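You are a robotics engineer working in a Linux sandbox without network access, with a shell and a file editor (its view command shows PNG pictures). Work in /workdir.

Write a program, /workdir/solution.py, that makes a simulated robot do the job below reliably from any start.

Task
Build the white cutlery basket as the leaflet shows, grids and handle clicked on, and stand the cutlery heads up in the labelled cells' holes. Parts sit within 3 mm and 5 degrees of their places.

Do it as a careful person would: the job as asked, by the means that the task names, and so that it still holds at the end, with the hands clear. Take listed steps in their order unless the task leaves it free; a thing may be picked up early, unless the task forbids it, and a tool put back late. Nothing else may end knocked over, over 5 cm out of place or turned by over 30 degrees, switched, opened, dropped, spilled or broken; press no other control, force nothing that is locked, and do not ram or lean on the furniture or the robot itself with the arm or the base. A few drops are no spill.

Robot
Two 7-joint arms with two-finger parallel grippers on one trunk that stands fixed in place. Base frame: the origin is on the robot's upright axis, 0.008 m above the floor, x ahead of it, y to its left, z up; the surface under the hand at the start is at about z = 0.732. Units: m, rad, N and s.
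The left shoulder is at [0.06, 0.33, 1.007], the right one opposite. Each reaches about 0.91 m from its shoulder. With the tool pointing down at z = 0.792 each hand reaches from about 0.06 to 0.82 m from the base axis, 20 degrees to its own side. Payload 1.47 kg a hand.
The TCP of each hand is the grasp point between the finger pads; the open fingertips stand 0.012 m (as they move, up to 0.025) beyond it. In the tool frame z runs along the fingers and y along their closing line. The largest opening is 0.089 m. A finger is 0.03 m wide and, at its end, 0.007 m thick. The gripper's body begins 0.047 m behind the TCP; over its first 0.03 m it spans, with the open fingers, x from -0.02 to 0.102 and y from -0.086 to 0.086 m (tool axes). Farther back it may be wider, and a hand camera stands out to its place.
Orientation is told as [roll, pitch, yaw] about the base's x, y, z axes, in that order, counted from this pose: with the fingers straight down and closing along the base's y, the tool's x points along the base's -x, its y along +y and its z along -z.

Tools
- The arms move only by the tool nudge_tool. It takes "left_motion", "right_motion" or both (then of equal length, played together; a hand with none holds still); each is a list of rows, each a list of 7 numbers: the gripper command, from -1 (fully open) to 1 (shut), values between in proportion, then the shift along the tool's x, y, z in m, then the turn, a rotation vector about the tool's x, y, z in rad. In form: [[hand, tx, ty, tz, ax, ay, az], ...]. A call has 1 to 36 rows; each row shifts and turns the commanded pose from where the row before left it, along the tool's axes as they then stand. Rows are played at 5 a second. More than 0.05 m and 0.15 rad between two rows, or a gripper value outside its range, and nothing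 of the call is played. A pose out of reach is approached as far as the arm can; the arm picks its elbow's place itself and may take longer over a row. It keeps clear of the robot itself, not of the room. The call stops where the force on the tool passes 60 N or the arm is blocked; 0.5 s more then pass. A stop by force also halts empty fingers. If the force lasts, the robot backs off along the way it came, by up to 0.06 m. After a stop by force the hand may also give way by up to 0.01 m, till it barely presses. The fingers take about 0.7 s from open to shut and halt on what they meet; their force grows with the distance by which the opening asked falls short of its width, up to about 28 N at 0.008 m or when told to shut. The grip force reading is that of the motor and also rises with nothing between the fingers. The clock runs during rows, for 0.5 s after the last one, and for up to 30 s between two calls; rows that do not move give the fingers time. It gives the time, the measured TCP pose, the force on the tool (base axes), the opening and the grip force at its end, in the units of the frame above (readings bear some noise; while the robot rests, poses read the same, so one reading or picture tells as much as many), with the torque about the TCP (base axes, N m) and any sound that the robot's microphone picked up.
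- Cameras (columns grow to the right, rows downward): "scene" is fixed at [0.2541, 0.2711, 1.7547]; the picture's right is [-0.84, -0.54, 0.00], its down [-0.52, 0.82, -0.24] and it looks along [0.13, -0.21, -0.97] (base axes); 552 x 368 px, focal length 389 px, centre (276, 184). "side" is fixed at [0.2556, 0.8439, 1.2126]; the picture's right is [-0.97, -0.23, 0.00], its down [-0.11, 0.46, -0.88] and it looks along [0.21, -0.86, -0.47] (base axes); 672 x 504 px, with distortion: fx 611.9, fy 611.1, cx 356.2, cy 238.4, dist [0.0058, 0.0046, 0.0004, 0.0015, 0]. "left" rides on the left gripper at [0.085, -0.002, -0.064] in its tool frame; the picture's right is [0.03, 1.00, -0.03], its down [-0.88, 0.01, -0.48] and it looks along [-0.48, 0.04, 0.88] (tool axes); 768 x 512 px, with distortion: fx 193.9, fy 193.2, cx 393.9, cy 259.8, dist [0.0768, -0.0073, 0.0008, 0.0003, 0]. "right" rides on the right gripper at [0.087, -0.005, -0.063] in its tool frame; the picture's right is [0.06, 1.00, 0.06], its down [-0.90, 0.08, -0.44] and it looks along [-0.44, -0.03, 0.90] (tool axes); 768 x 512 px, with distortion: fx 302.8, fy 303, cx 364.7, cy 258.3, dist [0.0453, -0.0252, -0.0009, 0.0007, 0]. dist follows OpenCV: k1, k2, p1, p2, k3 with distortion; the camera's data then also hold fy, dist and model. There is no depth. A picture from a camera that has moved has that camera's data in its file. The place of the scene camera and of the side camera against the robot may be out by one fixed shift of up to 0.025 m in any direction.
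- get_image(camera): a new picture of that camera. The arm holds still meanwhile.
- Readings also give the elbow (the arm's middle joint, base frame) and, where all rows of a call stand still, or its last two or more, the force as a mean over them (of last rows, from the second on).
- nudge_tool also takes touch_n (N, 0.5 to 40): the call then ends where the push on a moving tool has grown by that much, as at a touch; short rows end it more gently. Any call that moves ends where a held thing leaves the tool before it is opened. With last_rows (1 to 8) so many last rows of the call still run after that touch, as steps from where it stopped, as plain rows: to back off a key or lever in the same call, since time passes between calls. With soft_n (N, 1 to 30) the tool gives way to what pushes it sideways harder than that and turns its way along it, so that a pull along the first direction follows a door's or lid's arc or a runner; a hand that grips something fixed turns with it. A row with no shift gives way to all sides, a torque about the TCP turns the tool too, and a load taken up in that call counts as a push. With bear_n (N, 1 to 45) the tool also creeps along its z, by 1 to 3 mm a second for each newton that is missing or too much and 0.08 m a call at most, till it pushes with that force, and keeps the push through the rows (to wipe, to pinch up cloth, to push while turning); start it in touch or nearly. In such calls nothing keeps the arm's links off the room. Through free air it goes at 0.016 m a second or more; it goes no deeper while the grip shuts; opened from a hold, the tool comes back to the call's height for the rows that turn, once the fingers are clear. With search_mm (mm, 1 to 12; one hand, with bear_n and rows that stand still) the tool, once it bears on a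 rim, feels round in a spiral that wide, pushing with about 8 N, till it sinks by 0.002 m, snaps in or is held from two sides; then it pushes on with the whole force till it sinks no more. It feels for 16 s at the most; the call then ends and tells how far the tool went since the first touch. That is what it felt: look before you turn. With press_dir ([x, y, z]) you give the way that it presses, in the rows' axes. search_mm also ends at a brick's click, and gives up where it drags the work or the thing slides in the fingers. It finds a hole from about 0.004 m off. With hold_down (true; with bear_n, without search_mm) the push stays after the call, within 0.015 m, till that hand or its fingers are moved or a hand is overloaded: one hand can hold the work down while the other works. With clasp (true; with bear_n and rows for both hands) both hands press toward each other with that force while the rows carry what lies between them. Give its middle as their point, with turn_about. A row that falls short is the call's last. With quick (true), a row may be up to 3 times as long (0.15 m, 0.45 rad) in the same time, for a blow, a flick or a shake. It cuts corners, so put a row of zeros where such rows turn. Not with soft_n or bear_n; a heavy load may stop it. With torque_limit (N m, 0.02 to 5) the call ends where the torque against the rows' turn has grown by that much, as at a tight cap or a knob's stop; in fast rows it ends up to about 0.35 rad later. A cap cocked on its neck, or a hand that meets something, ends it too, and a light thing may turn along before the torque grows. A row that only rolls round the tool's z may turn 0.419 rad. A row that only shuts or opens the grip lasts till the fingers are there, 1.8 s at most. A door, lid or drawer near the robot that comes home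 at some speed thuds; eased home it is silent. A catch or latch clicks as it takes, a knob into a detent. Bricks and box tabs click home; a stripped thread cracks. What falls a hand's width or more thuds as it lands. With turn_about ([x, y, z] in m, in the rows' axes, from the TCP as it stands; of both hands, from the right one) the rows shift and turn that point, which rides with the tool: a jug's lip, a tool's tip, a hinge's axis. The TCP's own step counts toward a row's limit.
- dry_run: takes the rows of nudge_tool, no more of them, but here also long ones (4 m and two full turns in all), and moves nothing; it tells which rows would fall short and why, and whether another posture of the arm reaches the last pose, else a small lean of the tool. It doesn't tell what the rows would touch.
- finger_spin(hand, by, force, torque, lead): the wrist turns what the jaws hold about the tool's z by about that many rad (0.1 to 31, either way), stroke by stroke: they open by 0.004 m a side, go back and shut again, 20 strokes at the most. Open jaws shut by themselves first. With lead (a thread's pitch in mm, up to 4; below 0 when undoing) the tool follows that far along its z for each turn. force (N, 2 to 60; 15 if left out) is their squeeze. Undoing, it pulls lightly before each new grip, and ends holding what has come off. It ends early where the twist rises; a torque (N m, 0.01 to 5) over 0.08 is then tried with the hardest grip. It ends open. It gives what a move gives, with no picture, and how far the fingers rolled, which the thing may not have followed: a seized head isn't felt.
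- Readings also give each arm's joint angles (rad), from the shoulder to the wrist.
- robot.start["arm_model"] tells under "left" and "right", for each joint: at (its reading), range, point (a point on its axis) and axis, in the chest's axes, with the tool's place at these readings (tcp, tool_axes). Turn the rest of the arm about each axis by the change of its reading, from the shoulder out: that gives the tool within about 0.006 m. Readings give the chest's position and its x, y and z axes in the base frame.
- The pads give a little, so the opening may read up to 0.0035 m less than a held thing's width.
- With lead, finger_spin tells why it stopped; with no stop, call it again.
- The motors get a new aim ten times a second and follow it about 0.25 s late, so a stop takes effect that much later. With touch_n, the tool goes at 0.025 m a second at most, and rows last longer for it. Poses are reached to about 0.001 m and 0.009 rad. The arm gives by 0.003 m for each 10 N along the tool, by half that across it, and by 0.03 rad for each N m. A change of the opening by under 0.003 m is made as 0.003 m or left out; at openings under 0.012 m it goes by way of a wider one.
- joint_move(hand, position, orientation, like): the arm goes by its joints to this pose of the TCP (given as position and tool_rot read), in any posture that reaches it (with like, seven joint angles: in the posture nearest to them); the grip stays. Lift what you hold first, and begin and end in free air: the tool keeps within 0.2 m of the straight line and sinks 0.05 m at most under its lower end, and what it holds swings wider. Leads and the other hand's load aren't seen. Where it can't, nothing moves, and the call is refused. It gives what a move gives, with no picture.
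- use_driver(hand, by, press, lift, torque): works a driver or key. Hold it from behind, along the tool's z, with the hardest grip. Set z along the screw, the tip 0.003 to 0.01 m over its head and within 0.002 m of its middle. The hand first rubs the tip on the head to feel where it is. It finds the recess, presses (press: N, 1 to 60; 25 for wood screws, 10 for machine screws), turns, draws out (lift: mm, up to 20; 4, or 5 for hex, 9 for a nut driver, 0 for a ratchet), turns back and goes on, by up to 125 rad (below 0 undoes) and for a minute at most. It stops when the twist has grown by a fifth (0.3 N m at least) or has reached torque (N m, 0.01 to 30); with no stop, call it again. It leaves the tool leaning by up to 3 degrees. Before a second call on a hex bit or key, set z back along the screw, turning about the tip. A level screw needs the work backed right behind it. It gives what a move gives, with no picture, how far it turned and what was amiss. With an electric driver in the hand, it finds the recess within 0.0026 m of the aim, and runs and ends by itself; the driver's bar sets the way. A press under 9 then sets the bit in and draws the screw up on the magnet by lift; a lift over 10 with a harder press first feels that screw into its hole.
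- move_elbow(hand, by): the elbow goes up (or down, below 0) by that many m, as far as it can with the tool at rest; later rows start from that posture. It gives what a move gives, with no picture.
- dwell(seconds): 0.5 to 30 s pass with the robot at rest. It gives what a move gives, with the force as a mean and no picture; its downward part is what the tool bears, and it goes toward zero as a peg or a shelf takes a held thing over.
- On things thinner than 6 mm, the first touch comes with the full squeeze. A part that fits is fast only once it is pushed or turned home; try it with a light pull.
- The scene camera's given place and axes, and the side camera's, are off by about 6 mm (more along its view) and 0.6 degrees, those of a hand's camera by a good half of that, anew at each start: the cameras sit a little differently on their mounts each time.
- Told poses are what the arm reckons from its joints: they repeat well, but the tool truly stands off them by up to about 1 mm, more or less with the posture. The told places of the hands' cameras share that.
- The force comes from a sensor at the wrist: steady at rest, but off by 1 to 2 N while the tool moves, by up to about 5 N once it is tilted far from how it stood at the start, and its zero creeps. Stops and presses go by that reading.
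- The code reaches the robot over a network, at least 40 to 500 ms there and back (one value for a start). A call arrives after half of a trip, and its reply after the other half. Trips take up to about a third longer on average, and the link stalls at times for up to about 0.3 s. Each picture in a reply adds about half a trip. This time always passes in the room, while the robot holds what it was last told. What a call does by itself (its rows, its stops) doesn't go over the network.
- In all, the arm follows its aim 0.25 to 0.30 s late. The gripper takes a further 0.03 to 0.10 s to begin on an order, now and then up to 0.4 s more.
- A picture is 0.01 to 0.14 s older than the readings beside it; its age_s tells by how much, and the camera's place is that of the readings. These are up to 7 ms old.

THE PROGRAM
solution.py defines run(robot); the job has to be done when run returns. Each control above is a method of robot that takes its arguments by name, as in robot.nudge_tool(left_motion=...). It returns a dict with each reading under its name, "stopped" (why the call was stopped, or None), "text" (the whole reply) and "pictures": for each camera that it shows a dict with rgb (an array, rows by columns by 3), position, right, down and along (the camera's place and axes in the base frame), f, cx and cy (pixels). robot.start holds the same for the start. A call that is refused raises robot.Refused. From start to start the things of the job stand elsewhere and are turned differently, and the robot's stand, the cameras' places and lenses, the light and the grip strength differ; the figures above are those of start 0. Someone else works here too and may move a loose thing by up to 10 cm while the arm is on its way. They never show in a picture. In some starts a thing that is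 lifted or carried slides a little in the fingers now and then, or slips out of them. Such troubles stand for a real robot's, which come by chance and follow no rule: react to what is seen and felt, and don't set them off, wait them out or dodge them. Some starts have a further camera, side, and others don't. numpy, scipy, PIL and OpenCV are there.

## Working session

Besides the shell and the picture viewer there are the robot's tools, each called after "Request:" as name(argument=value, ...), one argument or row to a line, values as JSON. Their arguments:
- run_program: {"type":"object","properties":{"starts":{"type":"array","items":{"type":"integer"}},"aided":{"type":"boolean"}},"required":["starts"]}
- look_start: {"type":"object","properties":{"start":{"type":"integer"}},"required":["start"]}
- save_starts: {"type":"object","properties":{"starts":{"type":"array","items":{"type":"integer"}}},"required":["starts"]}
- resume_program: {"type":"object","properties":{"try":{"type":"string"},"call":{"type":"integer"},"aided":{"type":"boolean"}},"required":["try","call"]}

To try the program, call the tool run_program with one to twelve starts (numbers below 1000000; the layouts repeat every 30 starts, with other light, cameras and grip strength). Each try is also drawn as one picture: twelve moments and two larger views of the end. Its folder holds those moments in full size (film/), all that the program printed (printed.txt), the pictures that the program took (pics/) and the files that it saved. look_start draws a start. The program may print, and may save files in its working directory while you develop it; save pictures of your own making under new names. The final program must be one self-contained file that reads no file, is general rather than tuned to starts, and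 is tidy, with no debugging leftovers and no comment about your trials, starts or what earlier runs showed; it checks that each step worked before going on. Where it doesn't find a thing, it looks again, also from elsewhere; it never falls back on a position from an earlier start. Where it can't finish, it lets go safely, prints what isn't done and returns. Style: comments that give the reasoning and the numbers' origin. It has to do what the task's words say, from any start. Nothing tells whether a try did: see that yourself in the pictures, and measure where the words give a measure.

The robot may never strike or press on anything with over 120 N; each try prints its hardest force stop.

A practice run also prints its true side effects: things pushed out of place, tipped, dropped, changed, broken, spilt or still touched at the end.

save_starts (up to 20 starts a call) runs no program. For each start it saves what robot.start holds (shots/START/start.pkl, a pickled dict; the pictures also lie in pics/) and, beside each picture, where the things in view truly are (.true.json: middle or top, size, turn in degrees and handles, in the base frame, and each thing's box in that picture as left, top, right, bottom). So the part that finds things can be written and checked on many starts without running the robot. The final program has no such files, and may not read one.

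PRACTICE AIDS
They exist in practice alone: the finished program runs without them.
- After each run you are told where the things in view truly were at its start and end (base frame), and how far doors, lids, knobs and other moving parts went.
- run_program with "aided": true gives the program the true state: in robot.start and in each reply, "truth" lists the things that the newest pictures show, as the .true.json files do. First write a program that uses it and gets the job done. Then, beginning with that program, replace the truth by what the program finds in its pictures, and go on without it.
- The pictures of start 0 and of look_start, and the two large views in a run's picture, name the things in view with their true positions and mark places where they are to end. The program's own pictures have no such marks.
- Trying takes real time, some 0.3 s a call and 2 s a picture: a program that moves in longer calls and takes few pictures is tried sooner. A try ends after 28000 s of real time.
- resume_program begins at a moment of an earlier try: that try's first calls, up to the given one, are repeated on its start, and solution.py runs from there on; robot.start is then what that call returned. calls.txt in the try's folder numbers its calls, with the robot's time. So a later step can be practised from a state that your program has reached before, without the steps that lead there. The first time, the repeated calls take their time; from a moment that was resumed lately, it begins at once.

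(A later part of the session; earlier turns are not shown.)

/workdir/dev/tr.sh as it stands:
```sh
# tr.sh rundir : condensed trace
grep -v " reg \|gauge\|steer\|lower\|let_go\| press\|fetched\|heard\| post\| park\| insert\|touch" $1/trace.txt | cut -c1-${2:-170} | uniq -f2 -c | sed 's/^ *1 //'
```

Request:
run_program(
  starts=[21,25,13,7,11,1,2,3],
  aided=true,
)

```text
start 21: the program ran to its end; ended at 981 s after 540 calls; force stops 0; side effects: none; picture: runs/029_start21/film.png
truly, at the start (base frame, m): grey divider middle [0.594, 0.262, 0.779], turned -95.0 degrees; grey divider middle [0.591, 0.219, 0.779], turned -95.0 degrees; blue fork middle [0.55, -0.116, 0.758], turned -95.0 degrees; blue fork middle [0.541, -0.223, 0.758], turned -95.0 degrees; red spoon middle [0.536, -0.259, 0.758], turned -95.0 degrees; red spoon middle [0.545, -0.151, 0.758], turned -95.0 degrees; yellow teaspoon middle [0.528, -0.186, 0.758], turned -95.0 degrees; yellow teaspoon middle [0.519, -0.294, 0.758], turned -95.0 degrees; teal grid middle [0.442, 0.137, 0.75], turned 89.0 degrees; teal grid middle [0.463, 0.024, 0.75], turned -95.0 degrees; teal grid middle [0.631, 0.439, 0.741], turned 177.0 degrees; teal handle middle [0.715, 0.303, 0.79], turned -143.0 degrees; white cutlery basket middle [0.621, 0.044, 0.782], turned -95.0 degrees; cutlery basket board middle [0.576, 0.048, 0.746], turned -95.0 degrees
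truly, at the end (base frame, m): grey divider middle [0.611, 0.003, 0.783], turned -95.0 degrees; grey divider middle [0.618, 0.087, 0.783], turned -95.0 degrees; blue fork middle [0.621, 0.108, 0.837], turned -95.0 degrees; blue fork middle [0.623, 0.147, 0.837], turned -95.0 degrees; red spoon middle [0.612, 0.024, 0.835], turned -95.0 degrees; red spoon middle [0.615, 0.066, 0.835], turned -95.0 degrees; yellow teaspoon middle [0.608, -0.017, 0.82], turned -95.0 degrees; yellow teaspoon middle [0.605, -0.058, 0.82], turned -95.0 degrees; teal grid middle [0.615, 0.045, 0.825], turned 85.0 degrees; teal grid middle [0.608, -0.039, 0.825], turned -95.0 degrees; teal grid middle [0.622, 0.128, 0.825], turned -95.0 degrees; teal handle middle [0.647, 0.042, 0.837], turned 85.0 degrees
Trying again: the grid left the left hand.
The basket is built and the cutlery stands in it.

start 25: the program ran to its end; ended at 1290 s after 579 calls; force stops 0; side effects: none; picture: runs/029_start25/film.png
truly, at the start (base frame, m): grey divider middle [0.692, 0.262, 0.792], turned -96.0 degrees; grey divider middle [0.688, 0.218, 0.792], turned -96.0 degrees; blue fork middle [0.635, -0.128, 0.771], turned -96.0 degrees; blue fork middle [0.623, -0.239, 0.771], turned -96.0 degrees; red spoon middle [0.617, -0.276, 0.771], turned -96.0 degrees; red spoon middle [0.629, -0.165, 0.771], turned -96.0 degrees; yellow teaspoon middle [0.61, -0.2, 0.771], turned -96.0 degrees; yellow teaspoon middle [0.598, -0.311, 0.771], turned -96.0 degrees; teal grid middle [0.615, 0.379, 0.762], turned 60.0 degrees; teal grid middle [0.541, 0.256, 0.762], turned 141.0 degrees; teal grid middle [0.729, 0.331, 0.762], turned -102.0 degrees; teal handle middle [0.781, 0.301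, 0.804], turned 73.0 degrees; white cutlery basket middle [0.714, 0.036, 0.795], turned -96.0 degrees; cutlery basket board middle [0.668, 0.041, 0.758], turned -96.0 degrees
truly, at the end (base frame, m): grey divider middle [0.702, -0.006, 0.796], turned -96.0 degrees; grey divider middle [0.711, 0.081, 0.796], turned -96.0 degrees; blue fork middle [0.72, 0.143, 0.852], turned -96.0 degrees; blue fork middle [0.715, 0.104, 0.852], turned -96.0 degrees; red spoon middle [0.711, 0.058, 0.85], turned -96.0 degrees; red spoon middle [0.705, 0.016, 0.85], turned -96.0 degrees; yellow teaspoon middle [0.699, -0.027, 0.835], turned -97.0 degrees; yellow teaspoon middle [0.695, -0.07, 0.835], turned -96.0 degrees; teal grid middle [0.717, 0.123, 0.84], turned 84.0 degrees; teal grid middle [0.707, 0.037, 0.84], turned 84.0 degrees; teal grid middle [0.697, -0.049, 0.84], turned 84.0 degrees; teal handle middle [0.74, 0.033, 0.852], turned 84.0 degrees
Trying again: the fingers shut to 0.0 mm, which is not the handle.
The basket is built and the cutlery stands in it.

start 13: the program ran to its end; ended at 1301 s after 786 calls; force stops 0; side effects: none; picture: runs/029_start13/film.png
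truly, at the start (base frame, m): grey divider middle [0.636, 0.145, 0.791], turned -93.0 degrees; grey divider middle [0.634, 0.102, 0.791], turned -93.0 degrees; blue fork middle [0.606, -0.232, 0.77], turned -93.0 degrees; blue fork middle [0.601, -0.339, 0.77], turned -93.0 degrees; red spoon middle [0.598, -0.375, 0.77], turned -93.0 degrees; red spoon middle [0.603, -0.268, 0.77], turned -93.0 degrees; yellow teaspoon middle [0.587, -0.303, 0.77], turned -93.0 degrees; yellow teaspoon middle [0.582, -0.41, 0.77], turned -93.0 degrees; teal grid middle [0.51, 0.146, 0.762], turned 139.0 degrees; teal grid middle [0.651, 0.328, 0.753], turned 167.0 degrees; teal grid middle [0.642, 0.232, 0.762], turned 116.0 degrees; teal handle middle [0.734, 0.206, 0.802], turned 45.0 degrees; white cutlery basket middle [0.671, -0.07, 0.793], turned -93.0 degrees; cutlery basket board middle [0.626, -0.068, 0.758], turned -93.0 degrees
truly, at the end (base frame, m): grey divider middle [0.662, -0.112, 0.795], turned -93.0 degrees; grey divider middle [0.666, -0.028, 0.795], turned 87.0 degrees; blue fork middle [0.67, 0.034, 0.848], turned -92.0 degrees; blue fork middle [0.667, -0.006, 0.848], turned -92.0 degrees; red spoon middle [0.663, -0.09, 0.846], turned -92.0 degrees; red spoon middle [0.664, -0.049, 0.846], turned -92.0 degrees; yellow teaspoon middle [0.659, -0.171, 0.831], turned -93.0 degrees; yellow teaspoon middle [0.661, -0.134, 0.831], turned -93.0 degrees; teal grid middle [0.66, -0.153, 0.836], turned -93.0 degrees; teal grid middle [0.668, 0.014, 0.836], turned 87.0 degrees; teal grid middle [0.664, -0.07, 0.836], turned 87.0 degrees; teal handle middle [0.696, -0.071, 0.848], turned -92.0 degrees; white cutlery basket middle [0.671, -0.07, 0.793], turned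 -93.0 degrees; cutlery basket board middle [0.626, -0.068, 0.758], turned -93.0 degrees
Trying again: the handle did not go in.
The basket is built and the cutlery stands in it.

start 7: the program ran to its end; ended at 1214 s after 606 calls; force stops 0; side effects: none; picture: runs/029_start7/film.png
truly, at the start (base frame, m): grey divider middle [0.529, 0.217, 0.794], turned -98.0 degrees; grey divider middle [0.523, 0.189, 0.794], turned -94.0 degrees; blue fork middle [0.485, -0.139, 0.773], turned -94.0 degrees; blue fork middle [0.477, -0.244, 0.773], turned -94.0 degrees; red spoon middle [0.473, -0.279, 0.773], turned -94.0 degrees; red spoon middle [0.481, -0.174, 0.773], turned -94.0 degrees; yellow teaspoon middle [0.464, -0.208, 0.773], turned -94.0 degrees; yellow teaspoon middle [0.468, -0.314, 0.773], turned -96.0 degrees; teal grid middle [0.422, 0.407, 0.762], turned 103.0 degrees; teal grid middle [0.413, 0.253, 0.765], turned 106.0 degrees; teal grid middle [0.552, 0.316, 0.765], turned 66.0 degrees; teal handle middle [0.622, 0.27, 0.805], turned -134.0 degrees; white cutlery basket middle [0.554, 0.018, 0.796], turned -94.0 degrees; cutlery basket board middle [0.51, 0.022, 0.762], turned -94.0 degrees
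truly, at the end (base frame, m): grey divider middle [0.544, -0.022, 0.798], turned -94.0 degrees; grey divider middle [0.55, 0.059, 0.798], turned -94.0 degrees; blue fork middle [0.555, 0.12, 0.85], turned -94.0 degrees; blue fork middle [0.551, 0.082, 0.85], turned -94.0 degrees; red spoon middle [0.547, 0.04, 0.848], turned -94.0 degrees; red spoon middle [0.544, 0.0, 0.848], turned -95.0 degrees; yellow teaspoon middle [0.544, -0.042, 0.834], turned -94.0 degrees; yellow teaspoon middle [0.538, -0.082, 0.834], turned -94.0 degrees; teal grid middle [0.547, 0.019, 0.838], turned 86.0 degrees; teal grid middle [0.554, 0.1, 0.838], turned 86.0 degrees; teal grid middle [0.541, -0.063, 0.838], turned 86.0 degrees; teal handle middle [0.579, 0.016, 0.85], turned -94.0 degrees; white cutlery basket middle [0.554, 0.018, 0.796], turned -94.0 degrees; cutlery basket board middle [0.51, 0.022, 0.762], turned -94.0 degrees
Not done: a fork still looks 5 degrees askew.
The basket is built and the cutlery stands in it.

start 11: the program ran to its end; ended at 1093 s after 574 calls; force stops 0; side effects: none; picture: runs/029_start11/film.png
truly, at the start (base frame, m): grey divider middle [0.44, 0.363, 0.795], turned -85.0 degrees; grey divider middle [0.444, 0.319, 0.795], turned -85.0 degrees; blue fork middle [0.461, -0.035, 0.772], turned -85.0 degrees; blue fork middle [0.471, -0.148, 0.772], turned -85.0 degrees; red spoon middle [0.472, -0.185, 0.772], turned -85.0 degrees; red spoon middle [0.462, -0.073, 0.772], turned -85.0 degrees; yellow teaspoon middle [0.433, -0.111, 0.77], turned -85.0 degrees; yellow teaspoon middle [0.46, -0.224, 0.772], turned -85.0 degrees; teal grid middle [0.327, 0.494, 0.764], turned 131.0 degrees; teal grid middle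 [0.302, 0.285, 0.764], turned -83.0 degrees; teal grid middle [0.46, 0.433, 0.764], turned -9.0 degrees; teal handle middle [0.563, 0.408, 0.806], turned -118.0 degrees; white cutlery basket middle [0.506, 0.144, 0.797], turned -85.0 degrees; cutlery basket board middle [0.459, 0.139, 0.76], turned -85.0 degrees; basket leaflet middle [0.764, 0.115, 0.876], turned -79.0 degrees
truly, at the end (base frame, m): grey divider middle [0.503, 0.099, 0.799], turned 95.0 degrees; grey divider middle [0.496, 0.187, 0.799], turned -85.0 degrees; blue fork middle [0.493, 0.209, 0.855], turned -85.0 degrees; blue fork middle [0.49, 0.253, 0.855], turned -85.0 degrees; red spoon middle [0.5, 0.123, 0.853], turned -85.0 degrees; red spoon middle [0.496, 0.165, 0.853], turned -85.0 degrees; yellow teaspoon middle [0.508, 0.035, 0.837], turned -85.0 degrees; yellow teaspoon middle [0.504, 0.075, 0.837], turned -85.0 degrees; teal grid middle [0.492, 0.231, 0.842], turned 95.0 degrees; teal grid middle [0.507, 0.055, 0.842], turned 95.0 degrees; teal grid middle [0.499, 0.143, 0.842], turned -85.0 degrees; teal handle middle [0.533, 0.146, 0.855], turned 95.0 degrees; white cutlery basket middle [0.507, 0.144, 0.797], turned -85.0 degrees; cutlery basket board middle [0.459, 0.139, 0.76], turned -85.0 degrees
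The basket is built and the cutlery stands in it.

start 1: the program ran to its end; ended at 424 s after 232 calls; force stops 0; side effects: none; picture: runs/029_start1/film.png
truly, at the start (base frame, m): grey divider middle [0.627, 0.205, 0.792], turned -83.0 degrees; grey divider middle [0.632, 0.163, 0.792], turned -83.0 degrees; blue fork middle [0.662, -0.167, 0.771], turned -83.0 degrees; blue fork middle [0.676, -0.272, 0.771], turned -83.0 degrees; red spoon middle [0.679, -0.308, 0.771], turned -83.0 degrees; red spoon middle [0.665, -0.202, 0.771], turned -83.0 degrees; yellow teaspoon middle [0.655, -0.239, 0.771], turned -83.0 degrees; yellow teaspoon middle [0.669, -0.345, 0.771], turned -83.0 degrees; teal grid middle [0.512, 0.038, 0.763], turned 85.0 degrees; teal grid middle [0.468, 0.248, 0.762], turned -173.0 degrees; teal grid middle [0.606, 0.281, 0.763], turned -169.0 degrees; teal handle middle [0.717, 0.25, 0.802], turned 149.0 degrees; white cutlery basket middle [0.698, 0.002, 0.794], turned -83.0 degrees; cutlery basket board middle [0.654, -0.004, 0.759], turned -83.0 degrees
truly, at the end (base frame, m): grey divider middle [0.686, 0.041, 0.795], turned -83.0 degrees; grey divider middle [0.825, 0.116, 0.745], turned -112.0 degrees; blue fork middle [0.662, -0.167, 0.771], turned -83.0 degrees; blue fork middle [0.676, -0.272, 0.771], turned -83.0 degrees; red spoon middle [0.679, -0.308, 0.771], turned -83.0 degrees; red spoon middle [0.665, -0.202, 0.771], turned -83.0 degrees; yellow teaspoon middle [0.655, -0.239, 0.771], turned -83.0 degrees; yellow teaspoon middle [0.669, -0.345, 0.771], turned -83.0 degrees; teal grid middle [0.512, 0.038, 0.763], turned 85.0 degrees; teal grid middle [0.467, 0.248, 0.762], turned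 -173.0 degrees; teal grid middle [0.606, 0.281, 0.763], turned -169.0 degrees; teal handle middle [0.717, 0.25, 0.802], turned 149.0 degrees
Trying again: the divider left the left hand.
Trying again: the divider is not in its place.
Trying again: there is no way to take the divider.
Trying again: there is no way to take the divider.
Trying again: there is no way to take the divider.
Trying again: there is no way to take the divider.
Trying again: there is no way to take the divider.
Trying again: there is no way to take the divider.
Trying again: there is no way to take the divider.
Stopped: there is no way to take the divider. Not fitted: divider, grid, grid, grid, handle, fork, fork, spoon, spoon, teaspoon, teaspoon.

start 2: the program ran to its end; ended at 1844 s after 992 calls; force stops 0; side effects: none; picture: runs/029_start2/film.png
truly, at the start (base frame, m): grey divider middle [0.395, 0.28, 0.78], turned -89.0 degrees; grey divider middle [0.396, 0.237, 0.78], turned -89.0 degrees; blue fork middle [0.39, -0.101, 0.759], turned -89.0 degrees; blue fork middle [0.392, -0.21, 0.759], turned -89.0 degrees; red spoon middle [0.39, -0.246, 0.759], turned -89.0 degrees; red spoon middle [0.388, -0.138, 0.759], turned -89.0 degrees; yellow teaspoon middle [0.374, -0.174, 0.759], turned -89.0 degrees; yellow teaspoon middle [0.376, -0.282, 0.759], turned -89.0 degrees; teal grid middle [0.312, 0.299, 0.75], turned 117.0 degrees; teal grid middle [0.299, 0.193, 0.75], turned 96.0 degrees; teal grid middle [0.418, 0.34, 0.75], turned -75.0 degrees; teal handle middle [0.503, 0.315, 0.791], turned 112.0 degrees; white cutlery basket middle [0.444, 0.066, 0.782], turned -89.0 degrees; cutlery basket board middle [0.399, 0.065, 0.747], turned -89.0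 degrees; basket leaflet middle [0.71, 0.101, 0.863], turned -95.0 degrees
truly, at the end (base frame, m): grey divider middle [0.438, 0.024, 0.784], turned -89.0 degrees; grey divider middle [0.436, 0.108, 0.784], turned 91.0 degrees; blue fork middle [0.437, 0.171, 0.837], turned -89.0 degrees; blue fork middle [0.436, 0.129, 0.837], turned -89.0 degrees; red spoon middle [0.439, 0.045, 0.835], turned -89.0 degrees; red spoon middle [0.438, 0.087, 0.835], turned -85.0 degrees; yellow teaspoon middle [0.44, -0.04, 0.821], turned -89.0 degrees; yellow teaspoon middle [0.437, 0.003, 0.821], turned -89.0 degrees; teal grid middle [0.439, -0.018, 0.825], turned -89.0 degrees; teal grid middle [0.437, 0.066, 0.825], turned -89.0 degrees; teal grid middle [0.436, 0.15, 0.825], turned 91.0 degrees; teal handle middle [0.47, 0.067, 0.837], turned 91.0 degrees; white cutlery basket middle [0.444, 0.066, 0.782], turned -89.0 degrees
Trying again: the divider left the left hand.
The basket is built and the cutlery stands in it.

start 3: the program ran to its end; ended at 1144 s after 668 calls; force stops 0; side effects: none; picture: runs/029_start3/film.png
truly, at the start (base frame, m): grey divider middle [0.416, 0.282, 0.781], turned -85.0 degrees; grey divider middle [0.42, 0.239, 0.781], turned -85.0 degrees; blue fork middle [0.435, -0.111, 0.759], turned -85.0 degrees; blue fork middle [0.444, -0.222, 0.759], turned -85.0 degrees; red spoon middle [0.445, -0.26, 0.759], turned -85.0 degrees; red spoon middle [0.436, -0.148, 0.759], turned -85.0 degrees; yellow teaspoon middle [0.424, -0.186, 0.759], turned -85.0 degrees; yellow teaspoon middle [0.447, -0.299, 0.759], turned -86.0 degrees; teal grid middle [0.318, 0.407, 0.751], turned -84.0 degrees; teal grid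 middle [0.305, -0.006, 0.751], turned 128.0 degrees; teal grid middle [0.415, 0.42, 0.751], turned 39.0 degrees; teal handle middle [0.52, 0.358, 0.793], turned -176.0 degrees; white cutlery basket middle [0.481, 0.066, 0.784], turned -85.0 degrees; cutlery basket board middle [0.434, 0.062, 0.747], turned -85.0 degrees; basket leaflet middle [0.744, 0.015, 0.863], turned -83.0 degrees
truly, at the end (base frame, m): grey divider middle [0.477, 0.022, 0.785], turned -85.0 degrees; grey divider middle [0.47, 0.108, 0.785], turned -85.0 degrees; blue fork middle [0.467, 0.173, 0.841], turned -85.0 degrees; blue fork middle [0.469, 0.131, 0.841], turned -85.0 degrees; red spoon middle [0.476, 0.044, 0.839], turned -85.0 degrees; red spoon middle [0.473, 0.085, 0.839], turned -85.0 degrees; yellow teaspoon middle [0.479, -0.001, 0.824], turned -86.0 degrees; yellow teaspoon middle [0.483, -0.041, 0.824], turned -85.0 degrees; teal grid middle [0.467, 0.152, 0.829], turned 95.0 degrees; teal grid middle [0.481, -0.021, 0.829], turned 95.0 degrees; teal grid middle [0.474, 0.065, 0.829], turned 95.0 degrees; teal handle middle [0.508, 0.068, 0.841], turned -85.0 degrees; white cutlery basket middle [0.481, 0.066, 0.784], turned -85.0 degrees
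The basket is built and the cutlery stands in it.
```

```bash
cd /workdir && ls runs | tail -12 && wc -l src/*.py
```

```text
025_start13
026_start13
027_start9
028_start9
029_start1
029_start11
029_start13
029_start2
029_start21
029_start25
029_start3
029_start7
   103 src/a_base.py
    63 src/b_kin.py
   337 src/c_shapes.py
   232 src/d_view.py
    97 src/e_basket.py
   248 src/f_scene.py
   132 src/g_arm.py
   202 src/h_rig.py
   108 src/i_plan.py
   218 src/j_fit.py
   282 src/k_job.py
  2022 total
```

```bash
cd /workdir && bash dev/tr.sh runs/029_start1 170 | head -90; cat runs/029_start1/printed.txt | tail -20
```

```text
60 93s calib 8 10 [691.05   0.65 754.66] k 0.9750 0.98 cpu 9.92
60 93s search 18 {'grid': 3, 'handle': 1, 'fork': 2, 'spoon': 2, 'teaspoon': 2, 'divider': 2} -> 12 cpu 14.44
60 93s PLAN divider left cost 0.21 at [-37.  168.6   0.1] tilt1 yaw-173 open 31.9 to [ 0.  41.2  3.6] tilt0 yaw-173 h 0.0 cpu 0.19
75 145s TROUBLE the divider left the left hand grey 70:79; grey 81:64/86:66/90:87;
76 147s  finish left 0.42 0 cpu 0.19
83 168s push_home divider False
83 168s TROUBLE the divider is not in its place grey 70:79; grey 81:64/86:66/90:87;
96 187s search 4 {'divider': 1} -> 12 cpu 2.55
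96 187s PLAN divider left cost 0.21 at [-37.  209.1   0.1] tilt2 yaw-173 open 31.9 to [ 0.  41.2  3.6] tilt0 yaw-173 h 0.0 cpu 0.14
121 237s  finish left 0.0 0 cpu 0.09
127 252s push_home divider True
127 252s PLAN none 1 cpu 0.17
      2 127 252s PLAN none 1 cpu 0.16
127 252s TROUBLE there is no way to take the divider grey 90:66/80:63;
142 272s search 4 {'divider': 1} -> 12 cpu 1.44
      2 142 272s PLAN none 1 cpu 0.15
142 272s PLAN none 1 cpu 0.16
142 272s TROUBLE there is no way to take the divider grey 83:97/93:88/94:89/82:134; grey 83:97/93:88/94:89/83:134;
156 295s search 4 {'divider': 1} -> 12 cpu 1.73
      3 156 295s PLAN none 1 cpu 0.15
156 295s TROUBLE there is no way to take the divider grey 78:96/93:88/93:89/84:134; grey 78:97/93:88/94:89/86:134;
170 319s search 4 {'divider': 1} -> 12 cpu 1.79
170 319s PLAN none 1 cpu 0.16
      2 170 319s PLAN none 1 cpu 0.15
170 319s TROUBLE there is no way to take the divider grey 83:97/93:88/90:89/86:134; grey 83:97/93:88/90:89/86:134;
184 342s search 4 {'divider': 1} -> 12 cpu 1.54
      3 184 342s PLAN none 1 cpu 0.15
184 342s TROUBLE there is no way to take the divider grey 77:97/93:88/80:89/78:134; grey 75:97/93:88/79:89/79:134;
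198 364s search 4 {'divider': 1} -> 12 cpu 1.46
198 364s PLAN none 1 cpu 0.16
      2 198 364s PLAN none 1 cpu 0.14
198 364s TROUBLE there is no way to take the divider grey 73:96/94:88/94:89/78:134; grey 72:96/94:88/94:89/80:134;
212 386s search 4 {'divider': 1} -> 12 cpu 2.35
212 386s PLAN none 1 cpu 0.15
212 386s PLAN none 1 cpu 0.16
212 386s PLAN none 1 cpu 0.15
212 386s TROUBLE there is no way to take the divider grey 82:96/93:88/94:89/92:134; grey 81:96/93:88/94:89/92:134;
226 410s search 4 {'divider': 1} -> 12 cpu 1.49
      3 226 410s PLAN none 1 cpu 0.15
226 410s TROUBLE there is no way to take the divider grey 81:97/94:88/94:89/82:134; grey 82:96/93:88/94:89/82:134;
232 424s end 60.99
Trying again: the divider left the left hand.
Trying again: the divider is not in its place.
Trying again: there is no way to take the divider.
Trying again: there is no way to take the divider.
Trying again: there is no way to take the divider.
Trying again: there is no way to take the divider.
Trying again: there is no way to take the divider.
Trying again: there is no way to take the divider.
Trying again: there is no way to take the divider.
Stopped: there is no way to take the divider. Not fitted: divider, grid, grid, grid, handle, fork, fork, spoon, spoon, teaspoon, teaspoon.
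```

```bash
cd /workdir && cat src/i_plan.py src/j_fit.py
```

```text
# ----------------------------------------------------------------------------------------------
# Choosing the hand and the grip
# ----------------------------------------------------------------------------------------------

HOVER = 0.014    # a carried part first stops this far over its goal, as it may have slid in the fingers
STANDOFF = 0.04  # this far from its grip the open hand is clear of the part

# A place and the poses that lead into it, in the basket's axes. A part meets nothing above `mouth`
# and is let go at most `fall` over the place.
Goal = collections.namedtuple("Goal", "place entry mouth fall")
Pick = collections.namedtuple("Pick", "part twin stance way opening")
Put = collections.namedtuple("Put", "goal stance height way opening")
Plan = collections.namedtuple("Plan", "arm grip pick put")


def way_out(space, arm, stance, gap):
    """The clearer of two ways for the open hand to come or go, with its clearance and end stance."""
    ways = [(0.0, None, None)]
    for way in (-stance.T[:3, 2], EZ)[:2 if stance.T[2, 2] < -0.3 else 1]:
        poses = [pose(way * d) @ stance.T for d in np.linspace(0, STANDOFF, 4)]
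        out = space.stance(arm, poses[-1], stance.joints)
        if out:
            ways.append((min(space.gap([(hand_shape(gap), T)]) for T in poses), way, out))
    return max(ways, key=lambda way: min(way[0], 0.006))


def plan_pick(space, arm, part, twin, grip):
    """The cost and the details of taking the part with this grip, or None."""
    T = part.T @ twin @ grip.T
    stance = space.stance(arm, T)
    if not stance or space.gap([(hand_shape(grip.width), T)]) < 0 or not space.stance(arm, raised(T, 0.12), stance.joints):
        return None
    for spare, need in ((0.028, 0.006), (0.016, 0.004), (0.01, 0.002), (0.006, 0.0003)):
        clearance, way, out = way_out(space, arm, stance, grip.width + spare)
        if clearance > need:
            return stance.cost + 3 * ramp(need, 0.004, 0), Pick(part, twin, out, way, grip.width + spare)
    return None


def plan_put(space, arm, goal, grip):
    """The cost and the details of bringing a part in this grip to the goal, or None."""
    def is_clear(height, opening):
        return space.gap([(hand_shape(gap), raised(T, height)) for gap in (grip.width, opening)]) > 0.5 * MM

    T = space.scene.basket @ goal.place @ grip.T
    hover = space.stance(arm, raised(T, goal.mouth + HOVER))
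    if not hover or not space.stance(arm, raised(hover.T, 0.04), hover.joints):
        return None
    for step in (space.scene.basket @ step @ grip.T for step in goal.entry):
        if space.gap([(hand_shape(grip.width), step)]) < 0 or not space.stance(arm, step, hover.joints):
            return None
    for opening in (opening for opening in grip.releases if is_clear(goal.fall, opening)):
        heights = np.arange(0, goal.mouth + HOVER, 0.002)[::-1]
        height = min(itertools.takewhile(lambda height: is_clear(height, opening), heights), default=np.inf)
        height += MM * (height > 0)  # something is in the way there, so keep a margin
        if low := height <= goal.fall and space.stance(arm, raised(T, height), hover.joints):
            clearance, way, _ = way_out(space, arm, low, opening)
            if clearance > 0:
                return max(hover.cost, low.cost) + 25 * height, Put(goal, hover, height, way, opening)
    return None


def plan_transfer(rig, parts, goals, failed):
    """The best plan that takes one of the parts to one of the goals; plans like failed ones cost more."""
    def complete(option):
        arm, part, twin, grip = option
        pick = plan_pick(spaces[part], arm, part, twin, grip)
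        puts = filter(None, (plan_put(spaces[part], arm, goal, grip) for goal in goals))
        put = pick and min(itertools.islice(puts, 2), key=lambda put: put[0], default=None)
        return put and (pick[0] + put[0], Plan(arm, grip, pick[1], put[1]))

    def cost(arm, part, twin, grip):
        across = ramp(part.middle[1] * np.sign(arm.linkage.shoulder[1]), 0.05, -0.15)
        # The part that is hardest to reach goes first, while the nearest seats are still free.
        handy = ramp(norm(part.middle - arm.linkage.shoulder), 0.68, 0.55) * (part.kind.name == "grid")
        alike = sum(plan.arm is arm and apart(plan.grip.T, grip.T)[1] < 0.15 for plan in failed)
        return grip.cost + 5 * across + 3 * handy + 1.5 * alike

    spaces = {part: Space(rig.scene, rig.scene.bodies(part)) for part in parts}
    options = [(arm, part, twin, grip) for arm in rig.arms for part in parts for twin in part.kind.twins[::2]
               for grip in part.kind.grips if (part.T @ twin @ grip.T)[2, 2] < 0.15]
    return cheapest(((cost(*option), option) for option in options), complete)


def plan_finish(rig, part, place, mouth):
    """The best (arm, grip, stance over it) for the last touch to a part in its place, or None."""
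    def complete(option):
        arm, grip = option
        put = plan_put(space, arm, Goal(place, [], mouth, 0), grip)
        clearance = space.gap([(hand_shape(grip.width), rig.scene.basket @ place @ grip.T)])
        return put and (put[0] + 3 * ramp(clearance, 0.005, 0.001), (arm, grip, put[1].stance))

    space = Space(rig.scene, rig.scene.bodies(part))
    return cheapest(((grip.cost, (arm, grip)) for arm in rig.arms for grip in part.kind.finishes), complete)


def lay_bys(scene, part, rest):
    """Goals on the board's front half with room for the part and the fingers, handiest first."""
    kind, others = part.kind, np.vstack([apply(T, shape.skin) for shape, T in scene.bodies()])
    goals = []
    for y, yaw in itertools.product(sorted(range(-80, 321, 40), key=abs), np.pi / 2 * np.array([0, 2, 1, 3])):
        T = pose(np.array([-125, y, 0]) * scene.unit, rot(EZ * yaw) @ rest) @ pose(-kind.shape.skin.mean(0))
        T = raised(T, -apply(T, kind.shape.skin)[:, 2].min())
        if all(shape.distance(apply(inv(at), others)).min() > 0.02 for shape, at in part.bodies(scene.basket @ T)):
            goals.append(Goal(T, [], 0.01, 0.007))
    return goals[:12]


# ----------------------------------------------------------------------------------------------
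# Taking one part to its place
# ----------------------------------------------------------------------------------------------

SEATED = 0.002  # a part counts as home within this height of its seat; the task allows 3 mm
WIDE_SEARCH = (20, 10, 5, 2.5, 1.5), 0.02  # reaches and expected slide for a basket that has been moved
# After a miss, a part is tried this many times its play to the side.
DITHERS = [(0, 0), (0, 0), (0, 1), (0, -1), (1, 0), (-1, 0), (1, 1), (-1, -1), (1, -1), (-1, 1)]


class Transfer:
    """Carries out a plan. One hand works, and the other one's camera watches from the side."""

    def __init__(self, rig, plan):
        self.rig, self.scene, (self.arm, self.grip, self.pick, self.put) = rig, rig.scene, plan
        self.part, self.kind = self.pick.part, self.pick.part.kind
        self.watcher, self.post = rig.other(self.arm), None

    @property
    def goal(self):
        return self.scene.basket @ self.put.goal.place

    @property
    def height(self):
        return self.part.T[2, 3] - self.goal[2, 3]

    def post_watcher(self):
        """Have the other camera look at the goal, out of the working arm's way."""
        if self.post and apart(self.watcher.tool, self.post.T)[0] < 0.005:
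            return
        stances = [Stance(self.arm.tool, self.arm.joints, 0), self.pick.stance, self.put.stance]
        hand, hover = hand_shape(self.grip.width), raised(self.goal, self.put.goal.mouth + HOVER)
        bodies = [(hand, raised(stance.T, up)) for stance in stances for up in (-0.03, 0.03)]
        space = Space(self.scene, self.scene.bodies() + bodies + self.part.bodies(hover),
                      [(self.arm, stance.joints) for stance in stances])
        points = apply(hover, self.kind.shape.skin)
        points = points[points[:, 2] < points[:, 2].min() + 0.02][::3]
        self.post = self.rig.vantage(self.watcher, points, 1.0 if self.watcher is self.rig.right else -1.0, 0.85, 0.2,
                                     space, self.scene.bodies(self.part) + [(hand, self.put.stance.T)])
        try:
            if not self.post:
                raise Trouble("no place to watch from")
            self.rig.travel(self.watcher, self.post, has_right_of_way=False)
        except Trouble:
            self.rig.park(self.watcher)

    def check_neighbours(self, view):
        """Someone may have put another part where the hand is about to go."""
        for part in self.scene.parts:
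            if part is not self.part and not part.seated and norm(part.middle - self.part.middle) < 0.22:
                _, counts = fit_pose(part.kind.shape, part.T, [view], self.scene.bodies(part), (4, 2.5),
                                     [0.002] * 3 + [0.03] * 3, pose(part.kind.middle))
                if counts[0, 1] > 30 and share(counts) < 0.35:
                    self.scene.lose(part)
                    raise Trouble(f"a {part.kind.name} is no longer where it was")

    def check_part(self, views):
        """Refine the part's pose by the pictures so far; if it has stirred, by the last one alone."""
        for own, reaches, spread, enough in ((views, (4, 2, 1.5), 0.0005, 0.4), (views[-1:], (8, 4, 2, 1.5), 0.003, FOUND)):
            T, counts = fit_pose(self.kind.shape, self.part.T, own, self.scene.bodies(self.part), reaches,
                                 [spread] * 3 + [20 * spread] * 3, pose(self.kind.middle))
            if counts[-1, 1] < 15 or share(counts[-1]) > enough:
                self.part.T, views[:] = self.scene.settled(self.kind, T), own
                return
        raise Trouble(f"the {self.kind.name} is no longer where it was")

    def fetch(self):
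        """Come down to the part in stages, looking again at each, then grip it and lift it clear."""
        arm, part, pick, views = self.arm, self.part, self.pick, []
        self.rig.travel_over(arm, pick.stance)
        self.post_watcher()
        arm.set_gap(pick.opening)
        for standoff in (STANDOFF, 0, 0):
            views.append(self.rig.picture(arm))
            self.check_part(views)
            T = pose(standoff * pick.way) @ part.T @ pick.twin @ self.grip.T
            if apart(T, arm.aim)[0] > 0.01:
                self.check_neighbours(views[-1])
            if apart(T, arm.aim)[0] > 0.6 * MM and not arm.feel(T) and apart(T, arm.tool)[0] > 2 * MM:
                raise Trouble(f"the hand met something on its way to the {self.kind.name}")
        arm.set_gap(0)
        if abs(arm.gap - self.grip.width) > 0.0025:
            raise Trouble(f"the fingers shut to {arm.gap / MM:.1f} mm, which is not the {self.kind.name}")
        arm.part, arm.held, arm.width = part, inv(self.grip.T), self.grip.width
        if not arm.feel(raised(arm.aim, 0.025), force=15):
            raise Trouble(f"the {self.kind.name} did not come free")

    def gauge(self):
        """Measure the part against the basket in both cameras, so that their own errors cancel."""
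        def fit(start):
            T, counts = fit_pose(self.kind.shape, self.part.T @ pads @ start @ inv(pads), views, others, (5, 2.5, 1.5, 1),
                                 (0.003, 0.001, 0.003, 0.01, 0.1, 0.01), pads)
            return T, share(counts)

        views, others = [self.rig.picture(arm) for arm in self.rig.arms], self.scene.bodies(self.part)
        counts = self.scene.register(views)
        if counts[:, 1].sum() > 50 and share(counts) < FOUND > share(self.scene.register(views, *WIDE_SEARCH)):
            self.scene.sure = False
            raise Trouble("the basket is no longer where it was")
        # Between flat pads a part can only slide along them and turn about the closing line.
        pads = inv(self.arm.held) @ shift(z=fingertip(self.grip.width) - 0.007)
        T, quality = fit(np.eye(4))
        if quality < 0.75:
            slides = itertools.product((0, 0.008, -0.008), (0, 0.008), (0, 0.15, -0.15, 0.35, -0.35, 0.6, -0.6))
            T, quality = max((fit(shift(x, 0, z) @ turn(EY, angle)) for x, z, angle in slides), key=lambda fit: fit[1])
        if quality < 0.5:
            raise Trouble(f"the {self.kind.name} is not to be seen in the fingers")
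        self.part.T, self.arm.held = T, inv(self.arm.tool) @ T

    def steer(self, T):
        """Bring the part to T. If the arm ends farther from its aim than it should, the rest is added on."""
        arm = self.arm
        for _ in range(2):
            if not arm.feel(T @ inv(arm.held)):
                raise Trouble(f"the {self.kind.name} met something over its place")
            if apart(arm.aim, arm.tool)[0] < 1.3 * MM:
                return
            arm.aim = arm.tool

    def align(self, aside):
        """Hold the part just over the mouth of its place, measuring till little is left to correct."""
        for _ in range(4):
            self.gauge()
            T = raised(self.goal, self.put.goal.mouth + 0.004)
            miss = self.kind.offset(self.part.T, raised(T, self.part.T[2, 3] - T[2, 3]))
            if self.kind.offset(self.arm.held, inv(self.grip.T)) > 0.006:
                self.replan([self.put.goal])
            self.steer(aside @ T)
            if miss < 1.5 * self.kind.play:
                return

    def replan(self, goals):
        """Plan the rest of the way for the part as it sits in the fingers now."""
        self.grip = self.grip._replace(T=inv(self.arm.held))
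        space = Space(self.scene, self.scene.bodies(self.part))
        put = next(filter(None, (plan_put(space, self.arm, goal, self.grip) for goal in goals)), None)
        if not put:
            raise Trouble(f"the {self.kind.name} has slid too far in the fingers")
        self.put = put[1]

    def bring(self):
        self.rig.travel_over(self.arm, self.put.stance)
        self.post_watcher()
        if not self.arm.feel(self.put.stance.T):
            self.arm.move(raised(self.arm.aim, 0.015), speed=0.03)

    def lower(self, height, force, speed):
        return self.arm.feel(raised(self.arm.aim, height - self.height), force=force, speed=speed)

    def insert(self):
        """Feel the part into its place and let go. True if it was felt or heard to go home."""
        arm, goal = self.arm, self.put.goal
        self.bring()
        for dither in DITHERS:
            aside = shift(*np.array(dither) * self.kind.play)
            self.align(aside)
            free, arm.heard_snap = arm.force, False
            if goal.entry:
                arm.feel(*(aside @ self.scene.basket @ T @ inv(arm.held) for T in goal.entry), force=7, speed=0.02)
            self.lower(max(goal.fall - 0.004, self.put.height), 3, 0.012)
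            if self.height < goal.fall + MM:
                break
            arm.move(raised(arm.tool, goal.mouth + 0.005 - self.height), speed=0.03)
        else:
            raise Trouble(f"the {self.kind.name} did not go in")
        home = False
        if self.put.height > 0:
            self.lower(self.put.height, 4, 0.025)
        elif self.kind.snaps:
            self.lower(0, 3, 0.02)
            depth = arm.press(arm.held[:3, 3], self.goal[2, 3] - 0.003, free)
            home = arm.heard_snap and depth < self.goal[2, 3] + SEATED
        else:
            home = not self.lower(-0.003, 4, 0.02) and abs(self.height) < SEATED
        self.let_go()
        return home

    def deliver(self):
        """Insert the part, starting afresh after a mishap as long as it is still in the hand."""
        for _ in range(2):
            try:
                return self.insert()
            except Trouble:
                if not self.arm.part or not self.scene.sure:
                    raise
                self.arm.feel(raised(self.arm.tool, 0.02), force=10)
        return self.insert()

    def set_down(self):
        self.bring()
        self.lower(-0.02, 2.5, 0.008)
        self.let_go()

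    def give_back(self):
        """Free the hand after a mishap: a part that it still holds is laid on the board."""
        arm = self.arm
        for rest in self.kind.rests:
            with contextlib.suppress(Trouble):
                if arm.part:
                    self.replan(lay_bys(self.scene, self.part, rest))
                    self.set_down()
        with contextlib.suppress(Trouble):
            if arm.part:
                arm.feel(raised(arm.aim, -0.015 - self.rig.height(arm, arm.aim)), force=3, speed=0.012)
                self.let_go()
        arm.set_gap(arm.asked_gap or max(arm.gap + 0.006, self.put.opening))
        if self.rig.height(arm, arm.tool) < TRAVEL_HEIGHT:
            arm.feel(arm.tool @ shift(z=-STANDOFF), force=10)

    def let_go(self):
        arm = self.arm
        arm.part = None
        arm.move(arm.tool)  # takes any push off the part first
        arm.set_gap(self.put.opening)
        if not arm.feel(pose(STANDOFF * self.put.way) @ arm.aim, force=6):
            raise Trouble(f"the hand caught on the {self.kind.name}")
```

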